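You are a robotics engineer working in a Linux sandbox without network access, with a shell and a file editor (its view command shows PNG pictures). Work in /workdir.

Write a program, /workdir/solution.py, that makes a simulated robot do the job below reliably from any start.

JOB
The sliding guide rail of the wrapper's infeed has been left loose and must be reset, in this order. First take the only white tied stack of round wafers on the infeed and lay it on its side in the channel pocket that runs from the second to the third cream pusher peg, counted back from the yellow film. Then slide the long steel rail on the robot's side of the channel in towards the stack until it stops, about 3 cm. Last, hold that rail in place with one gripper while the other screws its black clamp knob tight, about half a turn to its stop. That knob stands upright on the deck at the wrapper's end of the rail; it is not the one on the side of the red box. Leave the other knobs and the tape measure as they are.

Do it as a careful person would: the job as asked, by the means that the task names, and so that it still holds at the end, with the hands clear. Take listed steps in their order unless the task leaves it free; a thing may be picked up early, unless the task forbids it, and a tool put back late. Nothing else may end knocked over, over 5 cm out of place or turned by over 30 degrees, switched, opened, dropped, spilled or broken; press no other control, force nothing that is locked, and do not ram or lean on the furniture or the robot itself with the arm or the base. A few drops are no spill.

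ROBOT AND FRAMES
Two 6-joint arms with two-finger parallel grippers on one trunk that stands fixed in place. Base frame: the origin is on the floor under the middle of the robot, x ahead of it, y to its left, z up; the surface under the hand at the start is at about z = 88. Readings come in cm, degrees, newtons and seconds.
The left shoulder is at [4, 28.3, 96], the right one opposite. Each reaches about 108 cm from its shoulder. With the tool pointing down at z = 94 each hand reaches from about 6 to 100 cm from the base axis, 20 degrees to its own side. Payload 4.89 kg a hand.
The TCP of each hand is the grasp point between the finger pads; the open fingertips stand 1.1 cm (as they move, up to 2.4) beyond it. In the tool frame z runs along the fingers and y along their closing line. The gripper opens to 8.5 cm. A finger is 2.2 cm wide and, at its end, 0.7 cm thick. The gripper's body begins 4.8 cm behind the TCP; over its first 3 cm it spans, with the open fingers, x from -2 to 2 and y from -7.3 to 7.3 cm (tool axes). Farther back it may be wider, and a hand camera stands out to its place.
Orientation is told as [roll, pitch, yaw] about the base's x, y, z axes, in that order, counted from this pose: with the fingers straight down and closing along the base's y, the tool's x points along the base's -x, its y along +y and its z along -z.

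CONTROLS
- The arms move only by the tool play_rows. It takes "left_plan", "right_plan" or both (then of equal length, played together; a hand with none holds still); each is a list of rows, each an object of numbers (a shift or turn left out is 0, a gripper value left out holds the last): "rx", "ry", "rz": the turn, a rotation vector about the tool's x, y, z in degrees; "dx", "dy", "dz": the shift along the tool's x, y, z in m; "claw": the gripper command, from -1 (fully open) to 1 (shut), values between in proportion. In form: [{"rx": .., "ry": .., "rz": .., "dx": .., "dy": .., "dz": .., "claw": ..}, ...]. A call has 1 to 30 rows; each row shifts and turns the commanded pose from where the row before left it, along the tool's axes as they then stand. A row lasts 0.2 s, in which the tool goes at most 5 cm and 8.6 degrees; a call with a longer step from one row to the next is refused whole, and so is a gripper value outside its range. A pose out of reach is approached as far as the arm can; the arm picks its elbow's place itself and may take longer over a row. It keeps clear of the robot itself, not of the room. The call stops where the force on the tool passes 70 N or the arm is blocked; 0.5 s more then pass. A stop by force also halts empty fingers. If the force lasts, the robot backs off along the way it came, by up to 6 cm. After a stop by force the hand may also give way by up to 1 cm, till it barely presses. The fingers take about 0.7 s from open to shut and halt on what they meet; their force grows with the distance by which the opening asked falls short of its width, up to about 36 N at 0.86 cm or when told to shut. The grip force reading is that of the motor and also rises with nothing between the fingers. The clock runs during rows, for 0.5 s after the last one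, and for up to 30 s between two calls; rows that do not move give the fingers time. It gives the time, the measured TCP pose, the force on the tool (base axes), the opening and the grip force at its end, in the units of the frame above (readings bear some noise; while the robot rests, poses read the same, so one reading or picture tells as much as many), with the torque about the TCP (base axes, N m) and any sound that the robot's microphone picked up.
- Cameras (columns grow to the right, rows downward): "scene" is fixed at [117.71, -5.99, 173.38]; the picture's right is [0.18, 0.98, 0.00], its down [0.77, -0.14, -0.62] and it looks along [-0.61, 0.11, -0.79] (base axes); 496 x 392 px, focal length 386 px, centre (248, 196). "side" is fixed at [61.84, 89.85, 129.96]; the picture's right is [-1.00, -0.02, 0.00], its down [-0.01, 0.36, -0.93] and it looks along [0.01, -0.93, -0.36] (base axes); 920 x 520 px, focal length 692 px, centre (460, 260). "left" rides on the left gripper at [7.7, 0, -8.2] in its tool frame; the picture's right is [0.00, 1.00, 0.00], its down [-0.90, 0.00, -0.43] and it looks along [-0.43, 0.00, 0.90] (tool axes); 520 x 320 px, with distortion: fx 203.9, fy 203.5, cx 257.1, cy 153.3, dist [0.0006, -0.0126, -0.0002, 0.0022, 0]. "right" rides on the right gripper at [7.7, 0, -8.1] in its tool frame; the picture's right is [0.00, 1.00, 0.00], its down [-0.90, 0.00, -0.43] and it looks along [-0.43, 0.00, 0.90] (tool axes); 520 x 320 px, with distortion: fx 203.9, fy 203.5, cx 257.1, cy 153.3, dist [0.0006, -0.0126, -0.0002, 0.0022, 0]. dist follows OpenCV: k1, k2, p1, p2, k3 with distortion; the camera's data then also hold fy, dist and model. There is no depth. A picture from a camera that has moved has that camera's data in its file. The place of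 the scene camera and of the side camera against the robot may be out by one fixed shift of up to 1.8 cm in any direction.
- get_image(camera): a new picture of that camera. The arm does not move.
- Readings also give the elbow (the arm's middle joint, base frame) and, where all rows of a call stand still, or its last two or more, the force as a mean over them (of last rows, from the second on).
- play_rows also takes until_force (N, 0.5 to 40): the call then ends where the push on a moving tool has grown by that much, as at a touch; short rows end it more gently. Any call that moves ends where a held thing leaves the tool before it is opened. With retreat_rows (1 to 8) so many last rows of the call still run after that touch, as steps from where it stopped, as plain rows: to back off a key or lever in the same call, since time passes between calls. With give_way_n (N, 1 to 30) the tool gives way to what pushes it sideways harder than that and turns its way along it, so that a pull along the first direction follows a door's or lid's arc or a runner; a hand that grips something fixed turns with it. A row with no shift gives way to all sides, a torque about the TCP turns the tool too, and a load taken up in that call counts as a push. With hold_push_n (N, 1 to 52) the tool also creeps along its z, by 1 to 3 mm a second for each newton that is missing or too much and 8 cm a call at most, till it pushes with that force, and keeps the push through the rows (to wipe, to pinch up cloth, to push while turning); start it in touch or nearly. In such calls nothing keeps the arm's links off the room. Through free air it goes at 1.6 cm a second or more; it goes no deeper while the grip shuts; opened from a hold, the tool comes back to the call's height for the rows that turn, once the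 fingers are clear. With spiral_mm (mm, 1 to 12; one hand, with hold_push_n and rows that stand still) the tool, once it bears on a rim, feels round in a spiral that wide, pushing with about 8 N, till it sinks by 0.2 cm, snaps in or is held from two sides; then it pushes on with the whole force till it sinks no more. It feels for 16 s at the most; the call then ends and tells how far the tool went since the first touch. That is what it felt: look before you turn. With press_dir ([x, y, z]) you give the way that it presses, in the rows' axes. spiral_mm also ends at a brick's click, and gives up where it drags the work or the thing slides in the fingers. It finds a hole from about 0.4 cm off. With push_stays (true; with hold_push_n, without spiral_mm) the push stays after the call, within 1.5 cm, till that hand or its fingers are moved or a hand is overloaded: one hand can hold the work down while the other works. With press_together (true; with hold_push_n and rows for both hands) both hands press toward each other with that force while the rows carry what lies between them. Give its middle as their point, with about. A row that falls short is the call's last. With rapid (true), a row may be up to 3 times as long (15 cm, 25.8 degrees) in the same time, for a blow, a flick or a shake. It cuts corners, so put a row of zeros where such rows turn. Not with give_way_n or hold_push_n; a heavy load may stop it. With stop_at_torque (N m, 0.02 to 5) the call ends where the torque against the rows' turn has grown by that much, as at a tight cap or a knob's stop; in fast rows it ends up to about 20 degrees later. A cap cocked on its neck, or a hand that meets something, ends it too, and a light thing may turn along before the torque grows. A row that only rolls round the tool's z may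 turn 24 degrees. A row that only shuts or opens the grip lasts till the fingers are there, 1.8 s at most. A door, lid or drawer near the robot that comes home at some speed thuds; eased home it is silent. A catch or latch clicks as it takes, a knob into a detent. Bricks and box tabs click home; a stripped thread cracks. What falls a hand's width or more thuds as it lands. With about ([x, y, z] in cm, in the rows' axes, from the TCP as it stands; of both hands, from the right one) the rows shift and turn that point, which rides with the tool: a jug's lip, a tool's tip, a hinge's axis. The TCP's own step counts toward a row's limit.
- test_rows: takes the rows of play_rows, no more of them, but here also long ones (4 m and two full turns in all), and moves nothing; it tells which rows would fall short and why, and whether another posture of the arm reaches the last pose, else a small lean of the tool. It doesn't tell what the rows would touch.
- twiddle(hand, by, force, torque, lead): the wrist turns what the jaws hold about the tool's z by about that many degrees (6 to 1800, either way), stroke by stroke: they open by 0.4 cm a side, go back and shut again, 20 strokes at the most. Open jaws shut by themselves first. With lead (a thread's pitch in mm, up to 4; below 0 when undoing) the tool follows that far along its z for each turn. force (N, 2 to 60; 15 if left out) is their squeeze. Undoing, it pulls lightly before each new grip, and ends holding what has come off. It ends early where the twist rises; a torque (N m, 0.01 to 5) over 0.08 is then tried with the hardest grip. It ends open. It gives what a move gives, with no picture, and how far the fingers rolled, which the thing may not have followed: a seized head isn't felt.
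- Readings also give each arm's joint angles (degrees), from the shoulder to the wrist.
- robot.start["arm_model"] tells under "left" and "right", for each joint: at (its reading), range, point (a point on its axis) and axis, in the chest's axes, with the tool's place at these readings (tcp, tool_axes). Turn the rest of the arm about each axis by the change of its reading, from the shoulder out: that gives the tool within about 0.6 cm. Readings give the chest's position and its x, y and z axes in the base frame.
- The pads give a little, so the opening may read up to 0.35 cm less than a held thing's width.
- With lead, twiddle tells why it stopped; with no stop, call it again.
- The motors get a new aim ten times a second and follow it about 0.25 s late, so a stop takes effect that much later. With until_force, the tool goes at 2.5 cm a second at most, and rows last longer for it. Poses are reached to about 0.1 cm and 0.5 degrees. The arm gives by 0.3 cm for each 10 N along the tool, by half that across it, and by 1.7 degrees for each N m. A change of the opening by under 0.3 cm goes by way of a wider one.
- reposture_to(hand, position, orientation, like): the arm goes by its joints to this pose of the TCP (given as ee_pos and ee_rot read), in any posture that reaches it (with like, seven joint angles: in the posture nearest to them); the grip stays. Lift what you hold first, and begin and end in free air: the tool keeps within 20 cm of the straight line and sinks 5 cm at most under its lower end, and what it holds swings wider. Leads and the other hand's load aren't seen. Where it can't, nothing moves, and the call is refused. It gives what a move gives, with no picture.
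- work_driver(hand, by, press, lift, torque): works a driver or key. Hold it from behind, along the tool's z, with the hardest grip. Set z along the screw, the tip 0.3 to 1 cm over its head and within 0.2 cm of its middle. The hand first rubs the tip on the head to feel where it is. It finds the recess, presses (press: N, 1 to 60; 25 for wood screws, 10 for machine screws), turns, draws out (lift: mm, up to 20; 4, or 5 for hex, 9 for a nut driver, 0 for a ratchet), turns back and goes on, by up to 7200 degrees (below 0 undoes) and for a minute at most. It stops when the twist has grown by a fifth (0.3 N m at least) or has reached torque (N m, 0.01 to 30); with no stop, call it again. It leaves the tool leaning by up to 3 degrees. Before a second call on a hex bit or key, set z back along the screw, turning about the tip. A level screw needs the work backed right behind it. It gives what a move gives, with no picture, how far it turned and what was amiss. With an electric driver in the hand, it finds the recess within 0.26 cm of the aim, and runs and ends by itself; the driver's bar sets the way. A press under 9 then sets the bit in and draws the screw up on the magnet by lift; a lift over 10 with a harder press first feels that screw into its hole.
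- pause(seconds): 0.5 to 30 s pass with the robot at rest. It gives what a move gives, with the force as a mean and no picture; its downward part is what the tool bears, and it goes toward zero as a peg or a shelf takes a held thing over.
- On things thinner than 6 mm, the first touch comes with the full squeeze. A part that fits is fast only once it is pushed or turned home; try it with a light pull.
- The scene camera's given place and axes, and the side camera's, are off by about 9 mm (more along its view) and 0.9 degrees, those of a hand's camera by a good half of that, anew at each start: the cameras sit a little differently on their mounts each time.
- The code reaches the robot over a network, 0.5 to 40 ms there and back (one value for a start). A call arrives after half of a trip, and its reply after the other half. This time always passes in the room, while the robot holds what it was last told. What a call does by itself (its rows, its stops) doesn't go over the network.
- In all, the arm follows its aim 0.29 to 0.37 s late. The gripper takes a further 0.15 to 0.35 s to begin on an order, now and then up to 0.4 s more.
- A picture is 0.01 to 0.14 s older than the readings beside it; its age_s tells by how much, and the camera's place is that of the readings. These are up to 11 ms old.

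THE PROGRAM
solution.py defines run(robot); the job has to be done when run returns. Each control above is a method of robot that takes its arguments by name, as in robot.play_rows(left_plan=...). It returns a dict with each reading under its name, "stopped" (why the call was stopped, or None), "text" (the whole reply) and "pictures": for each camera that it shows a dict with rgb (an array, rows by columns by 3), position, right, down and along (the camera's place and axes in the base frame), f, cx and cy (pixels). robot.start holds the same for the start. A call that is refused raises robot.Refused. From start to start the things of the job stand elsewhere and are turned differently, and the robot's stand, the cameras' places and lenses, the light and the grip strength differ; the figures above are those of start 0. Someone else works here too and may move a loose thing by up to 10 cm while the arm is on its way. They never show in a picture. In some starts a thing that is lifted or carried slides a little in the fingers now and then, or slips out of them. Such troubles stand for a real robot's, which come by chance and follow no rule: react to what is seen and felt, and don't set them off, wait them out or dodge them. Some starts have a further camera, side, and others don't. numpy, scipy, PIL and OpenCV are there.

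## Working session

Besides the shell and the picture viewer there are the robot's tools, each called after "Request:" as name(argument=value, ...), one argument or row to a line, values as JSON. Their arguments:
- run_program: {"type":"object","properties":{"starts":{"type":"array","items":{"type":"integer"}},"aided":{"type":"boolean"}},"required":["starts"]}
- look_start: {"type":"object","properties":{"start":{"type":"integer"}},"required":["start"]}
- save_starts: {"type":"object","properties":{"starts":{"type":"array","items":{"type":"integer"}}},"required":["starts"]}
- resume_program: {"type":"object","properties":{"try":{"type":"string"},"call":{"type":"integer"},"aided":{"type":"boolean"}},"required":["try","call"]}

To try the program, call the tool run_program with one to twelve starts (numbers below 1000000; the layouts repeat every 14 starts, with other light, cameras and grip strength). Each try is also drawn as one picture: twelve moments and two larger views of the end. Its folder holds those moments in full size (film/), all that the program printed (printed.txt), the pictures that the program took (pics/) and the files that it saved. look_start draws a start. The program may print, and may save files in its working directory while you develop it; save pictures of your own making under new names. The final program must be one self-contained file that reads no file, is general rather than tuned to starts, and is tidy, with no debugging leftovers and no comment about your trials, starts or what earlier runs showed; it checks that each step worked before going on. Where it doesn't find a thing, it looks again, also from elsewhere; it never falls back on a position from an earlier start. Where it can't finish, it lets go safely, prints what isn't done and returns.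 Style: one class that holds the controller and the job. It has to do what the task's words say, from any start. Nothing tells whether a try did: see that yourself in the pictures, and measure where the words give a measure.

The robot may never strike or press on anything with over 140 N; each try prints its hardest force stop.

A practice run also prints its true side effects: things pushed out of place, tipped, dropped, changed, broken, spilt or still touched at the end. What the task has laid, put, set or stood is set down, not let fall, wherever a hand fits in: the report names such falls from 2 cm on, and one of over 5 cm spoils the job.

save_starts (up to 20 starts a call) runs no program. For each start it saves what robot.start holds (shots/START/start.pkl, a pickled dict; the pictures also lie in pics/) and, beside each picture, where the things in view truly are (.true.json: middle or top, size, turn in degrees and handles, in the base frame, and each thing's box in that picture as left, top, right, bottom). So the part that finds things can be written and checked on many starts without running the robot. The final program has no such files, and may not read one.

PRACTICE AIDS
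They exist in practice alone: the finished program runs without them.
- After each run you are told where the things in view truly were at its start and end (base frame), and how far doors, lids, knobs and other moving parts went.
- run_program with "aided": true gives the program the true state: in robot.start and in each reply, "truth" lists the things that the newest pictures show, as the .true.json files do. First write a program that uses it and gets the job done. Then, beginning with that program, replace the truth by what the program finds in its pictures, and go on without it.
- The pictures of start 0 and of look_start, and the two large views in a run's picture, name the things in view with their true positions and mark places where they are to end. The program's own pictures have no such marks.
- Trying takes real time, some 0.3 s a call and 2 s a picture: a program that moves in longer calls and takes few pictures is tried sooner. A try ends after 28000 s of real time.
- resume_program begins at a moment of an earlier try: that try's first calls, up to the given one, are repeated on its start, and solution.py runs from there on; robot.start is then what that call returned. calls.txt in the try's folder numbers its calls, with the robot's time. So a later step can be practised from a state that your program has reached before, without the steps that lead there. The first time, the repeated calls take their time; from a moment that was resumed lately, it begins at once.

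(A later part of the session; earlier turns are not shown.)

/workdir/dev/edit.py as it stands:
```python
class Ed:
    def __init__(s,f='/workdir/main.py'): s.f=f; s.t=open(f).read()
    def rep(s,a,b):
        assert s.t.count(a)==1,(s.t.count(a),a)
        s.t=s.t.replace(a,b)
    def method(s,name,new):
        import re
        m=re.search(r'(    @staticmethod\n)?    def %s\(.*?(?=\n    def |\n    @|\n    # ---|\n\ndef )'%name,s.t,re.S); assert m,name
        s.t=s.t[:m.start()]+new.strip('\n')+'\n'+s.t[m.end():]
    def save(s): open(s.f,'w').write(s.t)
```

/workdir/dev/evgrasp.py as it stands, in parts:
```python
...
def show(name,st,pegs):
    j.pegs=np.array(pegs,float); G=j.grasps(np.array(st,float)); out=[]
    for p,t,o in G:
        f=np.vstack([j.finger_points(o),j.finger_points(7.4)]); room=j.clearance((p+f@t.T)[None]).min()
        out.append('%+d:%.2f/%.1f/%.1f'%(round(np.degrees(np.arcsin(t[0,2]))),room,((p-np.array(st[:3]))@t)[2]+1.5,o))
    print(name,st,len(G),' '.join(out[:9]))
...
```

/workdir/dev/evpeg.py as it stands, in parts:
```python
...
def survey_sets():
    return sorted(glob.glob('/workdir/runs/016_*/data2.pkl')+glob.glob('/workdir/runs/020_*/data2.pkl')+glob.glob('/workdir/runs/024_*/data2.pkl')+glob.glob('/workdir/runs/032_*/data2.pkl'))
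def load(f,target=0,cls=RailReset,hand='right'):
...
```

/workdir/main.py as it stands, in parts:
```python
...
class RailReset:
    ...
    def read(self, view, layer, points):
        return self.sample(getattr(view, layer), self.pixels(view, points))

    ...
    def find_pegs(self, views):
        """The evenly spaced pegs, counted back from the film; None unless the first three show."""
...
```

View /tmp/m.png

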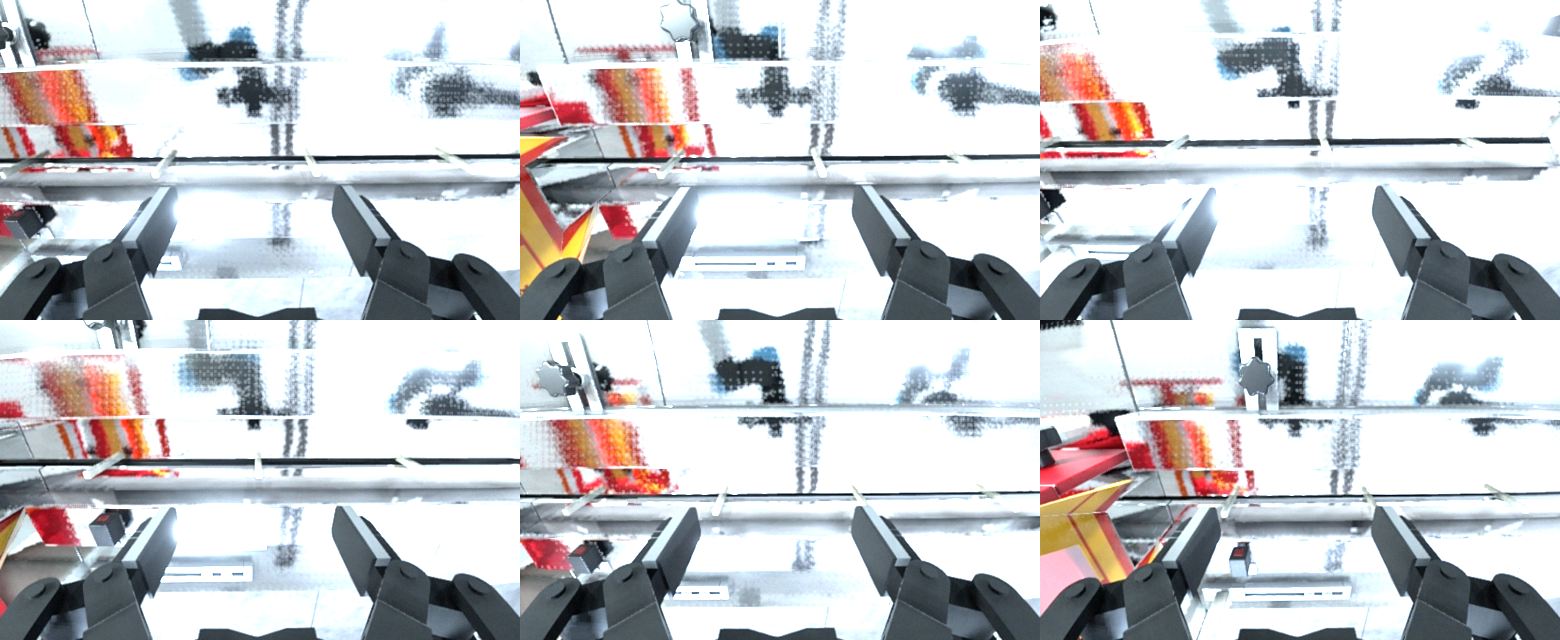

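```bash
cd /workdir && python - <<'E'
import sys; sys.path.insert(0,'dev')
from edit import Ed
e=Ed()
e.rep('''counted back from the film; None unless the first three show."""''','''counted back from the film; None unless the first and two more of five show."""''')
e.rep("""        return pegs if np.interp(pegs[:3], ys, score).min() > 0.2 else None
""","""        seen = np.interp(pegs[:5], ys, score) > 0.2
        return pegs if seen[0] and seen.sum() >= 3 else None
""")
e.save()
E
cat > /tmp/ev.py <<'E'
import sys; sys.path.insert(0,'/workdir/dev')
from evpeg import *
def two(f):
    out=[]
    for h,t in (('right',0),('right',230),('right',330),('left',480)):
        j,fv,ov=load(f,t,hand=h); true=j.pegs.copy()
        p=next((p for p in (j.find_pegs(ov[:n]) for n in range(4,len(ov)+1,4)) if p is not None),None)
        out.append(-1 if p is None else abs(p-true)[:5].max())
    return out
with Pool(2) as P: r=np.array(P.map(two,survey_sets()+['/workdir/runs/034_start5013/data2.pkl'],1))
for c in r.T: print('none',(c<0).sum(),'of',len(c),'worst errors',np.sort(c)[-4:])
E
python /tmp/ev.py; awk 'length>120' main.py; grep "look_down/look/move" runs/034_start5024/log.txt | cut -c1-130 | tail -12
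```

```text
none 1 of 32 worst errors [0.36 0.36 0.37 0.49]
none 5 of 32 worst errors [0.37 0.42 0.57 0.94]
none 21 of 32 worst errors [ 0.75  0.82  1.02 21.18]
none 1 of 32 worst errors [0.74 0.76 0.85 0.94]
 149.1 lay_stack/find_stack/stack_near/look_down/look/move {} r [68.11, -19.84, 107.1] [0.1, 0.2, 0.1] F[-0.4, -1.0, -0.9] T[0.01,
 155.6 lay_stack/find_stack/stack_near/look_down/look/move {} r [71.34, -21.86, 103.13] [0.2, 0.2, 0.1] F[-1.0, 0.7, 0.7] T[0.01, 
 157.8 lay_stack/find_stack/stack_near/look_down/look/move {} r [71.03, -14.13, 102.95] [-0.1, -0.3, 0.0] F[-0.3, -0.7, -0.2] T[0.
 170.1 lay_stack/find_stack/stack_near/look_down/look/move {} l [65.16, -13.58, 106.92] [0.0, 44.9, 134.8] F[-0.2, -0.4, 0.7] T[0.
 176.4 lay_stack/find_stack/stack_near/look_down/look/move {} l [68.96, -16.47, 102.97] [-0.1, 44.9, 135.3] F[-0.5, 1.3, -0.5] T[-
 178.7 lay_stack/find_stack/stack_near/look_down/look/move {} l [68.76, -8.84, 103.09] [0.0, 45.1, 135.3] F[0.1, -0.5, 0.9] T[0.02
 327.5 inspect/find_stack/stack_near/look_down/look/move {} r [67.75, -18.79, 107.01] [0.2, 0.1, 0.4] F[-1.1, 0.3, -0.9] T[0.0, -0
 333.4 inspect/find_stack/stack_near/look_down/look/move {} r [71.76, -21.84, 103.13] [0.3, 0.0, -0.1] F[0.3, 0.1, -0.8] T[0.01, -
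 335.7 inspect/find_stack/stack_near/look_down/look/move {} r [71.81, -13.98, 102.93] [-0.4, -0.2, -0.2] F[0.4, -0.5, 0.2] T[-0.05
 346.6 inspect/find_stack/stack_near/look_down/look/move {} l [64.75, -12.36, 106.8] [-0.4, 44.8, 134.9] F[0.5, 0.6, -0.8] T[0.0, 
 352.4 inspect/find_stack/stack_near/look_down/look/move {} l [69.12, -16.74, 103.3] [0.1, 45.1, 135.2] F[-0.5, -0.4, -0.4] T[0.01
 354.8 inspect/find_stack/stack_near/look_down/look/move {} l [68.86, -8.59, 102.91] [0.2, 45.3, 135.3] F[0.7, -0.3, -0.2] T[0.01,
```

```bash
cd /workdir && python - <<'E'
import sys; sys.path.insert(0,'dev')
from edit import Ed
e=Ed()
e.rep('None unless the first and two more of five show.','None unless the first and three of the next four show.')
e.rep("seen.sum() >= 3","seen.sum() >= 4")
e.save()
E
python /tmp/ev.py; awk 'length>120' main.py; diff dev/main_025.py main.py
```

```text
none 1 of 32 worst errors [0.36 0.36 0.37 0.49]
none 9 of 32 worst errors [0.28 0.34 0.35 0.37]
none 28 of 32 worst errors [0.1  0.11 0.27 0.31]
none 9 of 32 worst errors [0.58 0.66 0.74 0.85]
42c42,43
< LOOK_X, LOOK_Z, CLOSE_Z = -7.0, 19.0, 15.0
---
> LOOK_X, LOOK_Z = -7.0, 19.0
> HIGH_VIEW, CLOSE_VIEWS = ((0.0, LOOK_Z),), ((-4.0, 15.0), (4.0, 15.0))
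46c47
< STACK_SEEN = 0.6
---
> STACK_SEEN, PAST_PEG = 0.6, 7.0
193c194
<         return self.overhead(self.film + (90 if hand == 'left' else 25), -28)
---
>         return self.overhead(self.film + (110 if hand == 'left' else 25), -28)
354c355
<             yellow = (red > 50) & (blue < 0.45 * red) & (green > 0.55 * red) & (green < 0.98 * red)
---
>             yellow = (red > 50) & (blue < 0.45 * red) & (green > 0.55 * red) & (green < 1.03 * red)
374c375
<         """The evenly spaced pegs, counted back from the film; None unless the first three show."""
---
>         """The evenly spaced pegs, counted back from the film; None unless the first and three of the next four show."""
380c381,382
<         return pegs if np.interp(pegs[:3], ys, score).min() > 0.2 else None
---
>         seen = np.interp(pegs[:5], ys, score) > 0.2
>         return pegs if seen[0] and seen.sum() >= 4 else None
487c489
<         spots = grid(steps(-30, 12, 1.0), steps(self.film + 5, self.film + 150, 1.0), [6.5]).reshape(-1, 3)
---
>         spots = grid(steps(-30, 12, 1.0), self.pegs[1] + steps(-PAST_PEG, 115, 1.0), [6.5]).reshape(-1, 3)
510,512c512,514
<     def hand_over(self, y):
<         """The hand that serves the channel at y; the other is taken out of its way."""
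<         hand, other = HANDS if self.to_base(y * ALONG)[1] > 0 else HANDS[::-1]
---
>     def hand_over(self, y, stand_in=False):
>         """The hand that serves the channel at y, or else its stand-in; the other is taken out of its way."""
>         hand, other = HANDS if (self.to_base(y * ALONG)[1] > 0) != stand_in else HANDS[::-1]
516,521c518,540
<     def look_closely(self, stack):
<         """Two low views of the stack's place, far enough apart to tell its height."""
<         y = max(stack[1], self.pegs[1])
<         hand, x = self.hand_over(y), min(stack[0] - 1, LOOK_X + 4)
<         self.move({hand: self.overhead(y, x)})
<         return [self.look({hand: (np.array([x, y + offset, CLOSE_Z]), tool_axes())})[0] for offset in (-4, 4)]
---
>     def look_down(self, x, y, stations, stand_in):
>         """Views from the stations over a place; a stand-in leans over from its own side, its camera on top."""
>         y = np.clip(y, self.pegs[1], self.pegs[4 if stand_in else -1])
>         hand, tool = self.hand_over(y, stand_in), tool_axes()
>         if stand_in:
>             side = 1 if hand == 'left' else -1
>             x, y, tool = x - 3, y + 6 * side, tool_axes(pitch=45, yaw=135 * side)
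>         self.move({hand: (np.array([x, y, LOOK_Z]), tool)})
>         return [self.look({hand: (np.array([x, y + offset, z]), tool)})[0] for offset, z in stations]
> 
>     def stack_near(self, x, y, stand_in):
>         """The stack and close views of it if it shows from over this place and lies clear of the film, or None."""
>         views = self.look_down(x, y, HIGH_VIEW, stand_in)
>         stack, score = self.stack_in(views, self.ribbed_spots(views))
>         for least in (STACK_SEEN / 2, STACK_SEEN):
>             if score < least or stack[1] < self.pegs[1] - PAST_PEG:
>                 break
>             guess = stack
>             views = self.look_down(min(guess[0] - 1, LOOK_X + 4), guess[1], CLOSE_VIEWS, stand_in)
>             stack, score = self.stack_in(views, [guess])
>             if score > STACK_SEEN and np.linalg.norm(stack[:2] - guess[:2]) < 2.5:
>                 return stack, views
>         return None
524,536c543,550
<         """The stack and close views of it; the search begins at the given y."""
<         places = [(near, LOOK_X), *((y, x) for x in (LOOK_X, LOOK_X - 14) for y in self.pegs[1:6] + 10)]
<         for y, x in places:
<             y = max(y, self.pegs[1])
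<             views = self.look({self.hand_over(y): self.overhead(y, x)})
<             stack, score = self.stack_in(views, self.ribbed_spots(views))
<             for _ in range(2 if score > STACK_SEEN / 2 else 0):
<                 views, guess = self.look_closely(stack), stack
<                 stack, score = self.stack_in(views, [guess])
<                 if score < STACK_SEEN:
<                     break
<                 if np.linalg.norm(stack[:2] - guess[:2]) < 2.5:
<                     return stack, views
---
>         """The stack and close views of it; the search begins at the given y and tries both hands' cameras."""
>         gaps = self.pegs[1:6] + 10
>         for x, ys, stand_in in ((LOOK_X, [near], False), (LOOK_X, [near], True), (LOOK_X, gaps, False),
>                                 (LOOK_X, gaps[:3], True), (LOOK_X - 14, gaps, False)):
>             for y in ys:
>                 found = self.stack_near(x, y, stand_in)
>                 if found:
>                     return found
648c662
<         if grasp:
---
>         if grasp and views[0].hand == hand:
653c667,668
<             if score < STACK_SEEN or moved > 1.2 or abs(again[3] - stack[3]) > 12:
---
>             least = STACK_SEEN * self.stack_score(views, stack[None])[0]
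>             if score < least or moved > 1.2 or abs(again[3] - stack[3]) > 12:
750c765
<             hand, redo = views[0].hand, False
---
>             hand, redo = self.hand_over(stack[1]), False
```

```bash
cd /workdir && wc -l main.py && grep -n "def find_pegs" -A48 main.py && cat /tmp/ev.py
```

```text
897 main.py
374:    def find_pegs(self, views):
375-        """The evenly spaced pegs, counted back from the film; None unless the first and three of the next four show."""
376-        ys = steps(self.film + 2, self.film + 130, 0.1)
377-        score = np.nan_to_num(self.peg_score(views, ys[:, None] * ALONG))
378-        trials = grid(steps(0, 1, 0.004), steps(15, 30, 0.02)).reshape(-1, 2)
379-        chains = ys[0] + (trials[:, :1] + np.arange(8)) * trials[:, 1:]
380-        pegs = chains[np.interp(chains[:, :5], ys, score).sum(axis=1).argmax()]
381-        seen = np.interp(pegs[:5], ys, score) > 0.2
382-        return pegs if seen[0] and seen.sum() >= 4 else None
383-
384-    def find_rail_edge(self, views):
385-        """x of the sliding rail's inner face, from the bright lines of its two bevels, or None."""
386-        xs = steps(-16.5, -3.4, 0.05)
387-        points = grid(xs, steps(self.pegs[1] - 10, self.pegs[3], 0.5), [RAIL_HEIGHT])[:, :, 0]
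388-        level = np.hstack([self.read(view, 'level', points) for view in views])
389-        brighter = [seen_mean((level[7:-7] - beside).clip(-0.1, 0.1), 1) for beside in (level[:-14], level[14:])]
390-        ridge = np.convolve(np.nan_to_num(np.minimum(*brighter)).clip(0), np.hanning(11) / 5, 'same')
391-        apart = round((RAIL_WIDTH - 2 * RAIL_BEVEL) / 0.05)
392-        score = np.sqrt(ridge[apart:] * ridge[:-apart])
393-        return xs[7 + apart + score.argmax()] + RAIL_BEVEL if score.max() > 0.006 else None
394-
395-    def knob_score(self, view, trials):
396-        """How well an upright star knob at each x, y and turn fits the view."""
397-        around = np.linspace(0, 2 * np.pi, 6 * KNOB_LOBES, endpoint=False)
398-        radius = KNOB_RADIUS + LOBE_DEPTH * np.cos(KNOB_LOBES * around)
399-        normal = around + np.arctan2(LOBE_DEPTH * KNOB_LOBES * np.sin(KNOB_LOBES * around), radius)
400-        centre = (trials * [1, 1, 0] + KNOB_HEIGHT * UP)[:, None]
401-
402-        def ray(angles):
403-            angles = angles + np.radians(trials[:, 2:])
404-            return np.stack([np.cos(angles), np.sin(angles), np.zeros_like(angles)], -1)
405-
406-        rim, out = centre + radius[:, None] * ray(around), 0.14 * ray(normal)
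407-        edge = self.read(view, 'level', rim + out) - self.read(view, 'level', rim - out)
408-        face = self.read(view, 'level', centre + np.resize([0.5, 1.25, 1.25], len(around))[:, None] * ray(around))
409-        rough = np.minimum(abs(face - face.mean(axis=-1, keepdims=True)) / 0.3, 1)
410-        return np.tanh(edge / 0.25).mean(axis=-1) - rough.mean(axis=-1)
411-
412-    def knob_in(self, view, xs, ys):
413-        trials = grid(xs, ys, np.arange(4) * 90 / KNOB_LOBES).reshape(-1, 3)
414-        fits = [self.climb(lambda near: self.knob_score(view, near), start, [0.3, 0.3, 12])
415-                for start in self.peaks(trials, self.knob_score(view, trials), 4, 1.0)]
416-        return max(fits, key=lambda fit: fit[1])
417-
418-    def knob_from_above(self, knob):
419-        """x, y and the lobes' angle of the knob in a close view from above its supposed place, or None."""
420-        view, = self.look({'right': (np.array([knob[0] + 3, knob[1], 12]), tool_axes())})
421-        (x, y, _), score = self.knob_in(view, knob[0] + steps(-1, 1, 0.2), knob[1] + steps(-1, 1, 0.2))
422-        around = np.radians(np.arange(0, 360, 2))
import sys; sys.path.insert(0,'/workdir/dev')
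from evpeg import *
def two(f):
    out=[]
    for h,t in (('right',0),('right',230),('right',330),('left',480)):
        j,fv,ov=load(f,t,hand=h); true=j.pegs.copy()
        p=next((p for p in (j.find_pegs(ov[:n]) for n in range(4,len(ov)+1,4)) if p is not None),None)
        out.append(-1 if p is None else abs(p-true)[:5].max())
    return out
with Pool(2) as P: r=np.array(P.map(two,survey_sets()+['/workdir/runs/034_start5013/data2.pkl'],1))
for c in r.T: print('none',(c<0).sum(),'of',len(c),'worst errors',np.sort(c)[-4:])
```

```bash
cd /workdir && cat main.py | sed -n 1,330p
```

```text
"""Resets the sliding guide rail on the infeed of a flow wrapper.

Lengths are in cm, angles in degrees and forces in N. Places are told in the deck frame: its origin lies
on the chain slot at deck height, x points across the channel away from the robot, y away from the film
and z up. A pose is a place with the tool's axes; a stack is x, y, z, yaw and pitch of its middle.
"""
from types import SimpleNamespace

import cv2
import numpy as np
from scipy.ndimage import map_coordinates
from scipy.optimize import least_squares
from scipy.spatial.transform import Rotation

JOB = ('laying the stack in its pocket', 'sliding the rail in', 'tightening the knob', 'the last check')
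HANDS = ('left', 'right')
ACROSS, ALONG, UP = np.eye(3)

# The machine's parts and the stack.
DECK_Z = 88.0
SLOT_HALF, FAR_WALL = 0.7, 4.1
RAIL_WIDTH, RAIL_HEIGHT, RAIL_BEVEL, RAIL_TRAVEL = 6.5, 4.5, 0.25, 3.0
PEG_HALF, PEG_HEIGHT = (0.5, 0.3), 3.8
KNOB_RADIUS, KNOB_HEIGHT, KNOB_LOBES, LOBE_DEPTH = 1.77, 3.6, 7, 0.15
STACK_RADIUS, STACK_HALF = 3.7, 4.5

# The gripper: how far its tips stand beyond the TCP by opening, and a finger's thickness by height.
FULL_OPENING = 8.5
TIP_REACH = ((0.0, 3.3, 6.5, 7.3, 8.5), (2.4, 2.33, 1.78, 1.54, 1.1))
FINGER_PROFILE = ((0.0, 0.6, 0.75, 3.8, 4.15, 4.5), (0.7, 0.7, 1.3, 1.3, 2.0, 3.1))
# Edges of an open finger's pad that its camera sees (first point, last point, samples), from the pad's face.
PAD_OUTLINE = (((1.065, 0.50, 0.82), (1.065, 0.10, 0.82), 4),
               ((0.80, -0.134, 0.82), (-0.70, -0.134, 0.82), 8),
               ((-1.017, -0.043, 0.32), (-1.017, -0.043, -2.48), 14),
               ((1.065, 0.647, 0.22), (1.065, 0.647, 0.67), 4))
# Convex parts of one half of the open gripper, as tool y and z.
GRIPPER_PARTS = (((4.1, 0.9), (5.2, 0.9), (5.7, 0.2), (5.9, -3.2), (4.1, -3.2)),
                 ((4.4, -2.9), (7.8, -3.3), (7.8, -6.0), (2.2, -6.0)),
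                 ((0.0, -4.7), (2.6, -4.7), (3.5, -6.0), (0.0, -6.0)))

# How the job is done.
LOOK_X, LOOK_Z = -7.0, 19.0
HIGH_VIEW, CLOSE_VIEWS = ((0.0, LOOK_Z),), ((-4.0, 15.0), (4.0, 15.0))
LANE_X, CARRY_Z = -2.8, 8.4
LAY_X, LAY_LEAN = -0.5, 21.0
MOST_PITCH, UPRIGHT = 20.0, -90.0
STACK_SEEN, PAST_PEG = 0.6, 7.0
TOUCH_FORCE = 5.0
RAIL_FORCES, OVERRUN = (28.0, 35.0, 40.0), 1.5
KNOB_OPENING, KNOB_BITE = 6.0, 0.3
STIFF_TORQUE, MOST_TORQUE = 0.4, 1.5


def steps(low, high, step):
    return np.arange(low, high + step / 2, step)


def grid(*ranges):
    return np.stack(np.meshgrid(*ranges, indexing='ij'), -1)


def unit(vectors):
    return vectors / (np.linalg.norm(vectors, axis=-1, keepdims=True) + 1e-9)


def seen_mean(values, axis, least=0.0):
    """Mean of the finite values; NaN where no more than the share `least` of them is finite."""
    seen = np.isfinite(values)
    total = np.where(seen, values, 0).sum(axis)
    return np.where(seen.mean(axis) > least, total / np.maximum(seen.sum(axis), 1), np.nan)


def tool_axes(roll=0.0, pitch=0.0, yaw=0.0):
    return Rotation.from_euler('xyz', [roll, pitch, yaw], degrees=True).as_matrix() @ np.diag([-1.0, 1.0, -1.0])


def half_turn(angle):
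    """The angle folded into -90 to 90."""
    return (angle + 90) % 180 - 90


class RailReset:
    """The controller and the job."""

    def __init__(self, robot):
        self.robot = robot
        self.state = robot.start
        self.origin, self.axes = DECK_Z * UP, np.eye(3)
        self.aims = {hand: self.measured(hand) for hand in HANDS}
        self.mounts = {hand: np.zeros(6) for hand in HANDS}
        self.hidden = {}
        self.views = []
        self.film = self.pegs = self.pocket = self.rail_edge = self.carrier = None

    # ---------------------------------------------------------------- motion

    def to_base(self, points):
        return self.origin + np.asarray(points, float) @ self.axes.T

    def to_deck(self, points):
        return (np.asarray(points, float) - self.origin) @ self.axes

    def measured(self, hand):
        """The hand's pose in the base frame."""
        return np.array(self.state[hand + '_ee_pos'], float), tool_axes(*self.state[hand + '_ee_rot'])

    def pose(self, hand):
        """The hand's commanded pose in the deck frame."""
        place, tool = self.aims[hand]
        return self.to_deck(place), self.axes.T @ tool

    def opening(self, hand):
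        return self.state[hand + '_grip_width']

    def rows(self, hand, goal, count):
        """Rows that take the hand straight to the goal."""
        place, tool = self.pose(hand)
        shift = (goal[0] - place) / count / 100
        turn = Rotation.from_matrix(tool.T @ goal[1]).as_rotvec() / count
        shifts = [shift @ tool @ Rotation.from_rotvec(index * turn).as_matrix() for index in range(count)]
        keys = ('dx', 'dy', 'dz', 'rx', 'ry', 'rz')
        return [dict(zip(keys, np.r_[local, np.degrees(turn)].tolist())) for local in shifts]

    def move(self, goals, stride=4.0, **options):
        """Moves each hand straight to its goal pose; tells whether nothing ended the move early."""
        count = 1
        for hand, goal in goals.items():
            place, tool = self.pose(hand)
            angle = np.degrees(Rotation.from_matrix(tool.T @ goal[1]).magnitude())
            count = max(count, int(np.ceil(max(np.linalg.norm(goal[0] - place) / stride, angle / 8))))
        plans = {hand + '_plan': self.rows(hand, goal, count) for hand, goal in goals.items()}
        for first in range(0, count, 30):
            self.state = self.robot.play_rows(**{name: rows[first:first + 30] for name, rows in plans.items()},
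                                              **options)
            if self.state['stopped'] or 'out of reach' in self.state['text']:
                self.settle(*goals)
                return False
        self.aims.update({hand: (self.to_base(place), self.axes @ tool) for hand, (place, tool) in goals.items()})
        return True

    def shift(self, hand, offset, stride=4.0, **options):
        place, tool = self.pose(hand)
        return self.move({hand: (place + offset, tool)}, stride, **options)

    def feel(self, hand, goal, force=TOUCH_FORCE):
        """Moves gently towards the goal till something is touched; returns how far it fell short."""
        self.move({hand: goal}, 0.5, until_force=force)
        return np.linalg.norm(goal[0] - self.pose(hand)[0])

    def approach(self, hand, goal):
        """Feels along the tool to the goal, correcting its line on the way; tells whether it got there."""
        place, tool = goal
        if self.feel(hand, (place - 3 * tool[:, 2], tool)) > 0.2:
            return False
        self.settle(hand)
        return self.feel(hand, goal) < 0.5

    def settle(self, *hands):
        """Lets the arms come to rest and takes the hands' measured poses as the commanded ones."""
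        self.state = self.robot.pause(seconds=0.5)
        self.aims.update({hand: self.measured(hand) for hand in hands})

    def reachable(self, hand, goal):
        reply = self.robot.test_rows(**{hand + '_plan': self.rows(hand, goal, 4)})
        return 'every row is in reach' in reply['text']

    def grip(self, hand, opening):
        self.state = self.robot.play_rows(**{hand + '_plan': [{'claw': 1 - 2 * opening / FULL_OPENING}]})

    def holds(self, hand, width):
        return abs(self.opening(hand) - width) < 0.45

    def holds_stack(self, hand):
        """The wafers are fanned, so a grip askew is wider than they are."""
        return -0.45 < self.opening(hand) - 2 * STACK_RADIUS < 0.8

    def draw_back(self, hand):
        """Draws the loosened fingers up in their own plane and opens them fully."""
        across = self.pose(hand)[1][:, 1]
        self.shift(hand, 8 * unit(UP - across[2] * across), 1.5)
        self.grip(hand, FULL_OPENING)
        self.settle(hand)

    def release(self, hand, opening=FULL_OPENING):
        self.grip(hand, opening)
        self.draw_back(hand)

    @staticmethod
    def overhead(y, x=LOOK_X):
        return np.array([x, y, LOOK_Z]), tool_axes()

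    def parked(self, hand):
        """A pose that is clear of the machine and of the other arm's work."""
        return self.overhead(self.film + (110 if hand == 'left' else 25), -28)

    # ---------------------------------------------------------------- cameras

    def add_view(self, hand, picture):
        rgb = picture['rgb'].astype(np.float32)
        self.views.append(SimpleNamespace(hand=hand, picture=picture, rgb=rgb, grey=rgb.mean(axis=2)))
        return self.views[-1]

    def look(self, goals):
        """Takes the open hands to the goals and returns a view from each."""
        self.move(goals)
        self.settle(*goals)
        views = [self.add_view(hand, self.robot.get_image(camera=hand)['pictures'][hand]) for hand in goals]
        return [self.add_layers(view) for view in views] if self.hidden else views

    @staticmethod
    def camera_pose(picture, mount):
        axes = np.array([picture['right'], picture['down'], picture['along']], float)
        place = np.array(picture['position'], float) + mount[:3] @ axes
        return place, Rotation.from_rotvec(mount[3:], degrees=True).as_matrix() @ axes

    @staticmethod
    def lens(picture, points):
        """Pixels of points that are given in the camera's axes."""
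        depth = np.maximum(points[..., 2], 1e-3)
        x, y = points[..., 0] / depth, points[..., 1] / depth
        k1, k2, p1, p2, k3 = picture.get('dist', np.zeros(5))
        r2 = np.minimum(x * x + y * y, 3.0)
        gain = 1 + r2 * (k1 + r2 * (k2 + r2 * k3))
        u = x * gain + 2 * p1 * x * y + p2 * (r2 + 2 * x * x)
        v = y * gain + 2 * p2 * x * y + p1 * (r2 + 2 * y * y)
        return np.stack([picture['cx'] + picture['f'] * u, picture['cy'] + picture.get('fy', picture['f']) * v], -1)

    def project(self, picture, mount, points):
        place, axes = self.camera_pose(picture, mount)
        return self.lens(picture, (points - place) @ axes.T)

    def pixels(self, view, points):
        return self.project(view.picture, self.mounts[view.hand], self.to_base(points))

    def eye(self, view):
        return self.to_deck(self.camera_pose(view.picture, self.mounts[view.hand])[0])

    @staticmethod
    def sample(image, pixels):
        return map_coordinates(image, [pixels[..., 1], pixels[..., 0]], order=1, mode='constant', cval=np.nan)

    def read(self, view, layer, points):
        return self.sample(getattr(view, layer), self.pixels(view, points))

    def calibrate(self, hand):
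        """Finds how the hand's camera really sits on its mount from the outline of the finger pads."""
        start = self.robot.start
        picture, tcp, tool = start['pictures'][hand], start[hand + '_ee_pos'], tool_axes(*start[hand + '_ee_rot'])
        points, ahead = [], []
        for first, last, count in PAD_OUTLINE:
            for side in (1, -1):
                edge = (np.linspace(first, last, count) + ALONG * start[hand + '_grip_width'] / 2) * [1, side, 1]
                points.append(edge)
                ahead.append(edge + 0.01 * side * (edge[-1] - edge[0]))
        points, ahead = (tcp + np.vstack(part) @ tool.T for part in (points, ahead))

        def outline(mount):
            pixels = self.project(picture, mount, points)
            return pixels, unit(self.project(picture, mount, ahead) - pixels)[:, ::-1] * [-1, 1]

        greys = [cv2.GaussianBlur(view.grey, (0, 0), 0.7) for view in self.views if view.hand == hand]
        level = np.log(np.mean(greys, axis=0) + 20)
        place, axes = self.camera_pose(picture, np.zeros(6))
        shifts = grid(steps(-1.2, 1.2, 0.1), steps(-1.2, 1.2, 0.1), steps(-2.6, 2.6, 0.2)).reshape(-1, 1, 3)
        pixels, normals = self.lens(picture, (points - place) @ axes.T - shifts), outline(np.zeros(6))[1]
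        contrast = self.sample(level, pixels + 2 * normals) - self.sample(level, pixels - 2 * normals)
        mount = np.r_[shifts[np.nan_to_num(contrast).clip(-0.4, 0.4).mean(axis=1).argmax(), 0], 0, 0, 0]
        offsets, spread = steps(-3, 3, 0.1), np.array([0.3, 0.3, 0.7, 0.3, 0.3, 0.3])
        for _ in range(2):
            pixels, normals = outline(mount)
            probes, step = pixels[:, None] + offsets[:, None] * normals[:, None], 0.7 * normals[:, None]
            outer, inner = np.nan_to_num([[self.sample(grey, probes + k * step) for grey in greys] for k in (1, -1)])
            glare = outer.max(axis=2, keepdims=True) > 0.9 * np.max(greys)
            rise = np.where(glare, 0.02, 1) * (outer - inner)
            rise = rise.sum(axis=0)
            weight = np.maximum(rise - 0.6 * rise.max(axis=1, keepdims=True), 0) + 1e-9
            edges = pixels + normals * (weight @ offsets / weight.sum(axis=1))[:, None]
            mount = least_squares(lambda m: np.r_[((outline(m)[0] - edges) * normals).sum(axis=1) / 0.8, m / spread],
                                  mount, loss='soft_l1').x
        self.mounts[hand] = mount

        mask = np.zeros(level.shape, np.uint8)
        for part in GRIPPER_PARTS:
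            for side in (1, -1):
                corners = tcp + np.array([(x, side * y, z) for x in (-1.4, 1.4) for y, z in part]) @ tool.T
                hull = cv2.convexHull(self.project(picture, mount, corners).round().astype(np.int32))
                cv2.fillConvexPoly(mask, hull, 1)
        self.hidden[hand] = cv2.dilate(mask, np.ones((7, 7), np.uint8)) > 0

    def add_layers(self, view):
        """Adds maps of brightness, cream tint, rib direction and wafer texture; NaN behind the gripper."""
        def blur(image, sigma):
            return cv2.GaussianBlur(np.ascontiguousarray(image, np.float32), (0, 0), sigma)

        free = np.where(self.hidden[view.hand], np.nan, 1).astype(np.float32)
        level, colour = np.log(view.grey + 10), np.log(view.rgb + 10)
        view.level = level * free
        view.cream = (colour[..., 1] - 0.25 * colour[..., 0] - 0.75 * colour[..., 2]) * free
        fine = blur(level, 0.6) - blur(level, 2.5)
        slope = (cv2.Sobel(fine, -1, 1, 0, scale=0.125) + 1j * cv2.Sobel(fine, -1, 0, 1, scale=0.125)) ** 2
        view.ribs = (blur(slope.real, 1.2) + 1j * blur(slope.imag, 1.2)) / (blur(abs(slope), 1.2) + 0.012 ** 2) * free
        level = blur(level, 0.5)
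        crest = cv2.morphologyEx(level, cv2.MORPH_CLOSE, cv2.getStructuringElement(cv2.MORPH_ELLIPSE, (5, 5)))
        grooves = blur(np.minimum(crest - level, 0.15), 2)
        view.wafer = (grooves / 0.05).clip(0, 1) * ((crest - np.nanmedian(view.level) + 0.1) / 0.4).clip(0, 1) * free
        return view

    # ---------------------------------------------------------------- finding things

    @staticmethod
    def climb(score, start, spans, rounds=5):
        """Best parameters near the start and their score, by ever finer grids."""
        best, spans = np.array(start, float), np.array(spans, float)
        offsets = np.linspace(-1, 1, 5 if np.count_nonzero(spans) < 4 else 3)
        for _ in range(rounds):
            trials = best + grid(*[span * offsets if span else [0] for span in spans]).reshape(-1, len(best))
            values = np.nan_to_num(score(trials), nan=-1.0)
            best, spans = trials[values.argmax()], spans / 2
        return best, values.max()

    @staticmethod
    def peaks(trials, values, count, apart):
        """The best few trials that lie apart from each other."""
        values, found = np.nan_to_num(values, nan=-1.0), []
        for _ in range(count):
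            found.append(trials[values.argmax()])
            values = np.where(np.linalg.norm(trials[:, :2] - found[-1][:2], axis=1) < apart, -2.0, values)
        return found

    def align_with_slot(self, views, xs, angles):
```

```bash
cd /workdir && python - <<'E'
s=open('main.py').read()
s=s.replace('''"""The evenly spaced pegs, counted back from the film; None unless the first and three of the next four show."""''','''"""The evenly spaced pegs, counted back from the film; None unless the first and enough others show."""''')
s=s.replace("return pegs if seen[0] and seen.sum() >= 4 else None","return pegs if seen[:3].all() or (seen[0] and seen.sum() >= 4) else None")
open('main.py','w').write(s)
E
time python /tmp/ev.py
```

```text
none 1 of 32 worst errors [0.36 0.36 0.37 0.49]
none 9 of 32 worst errors [0.28 0.34 0.35 0.37]
none 28 of 32 worst errors [0.1  0.11 0.27 0.31]
none 1 of 32 worst errors [0.74 0.76 0.85 0.94]
real	1m22.716s
user	2m27.310s
sys	0m9.828s
```

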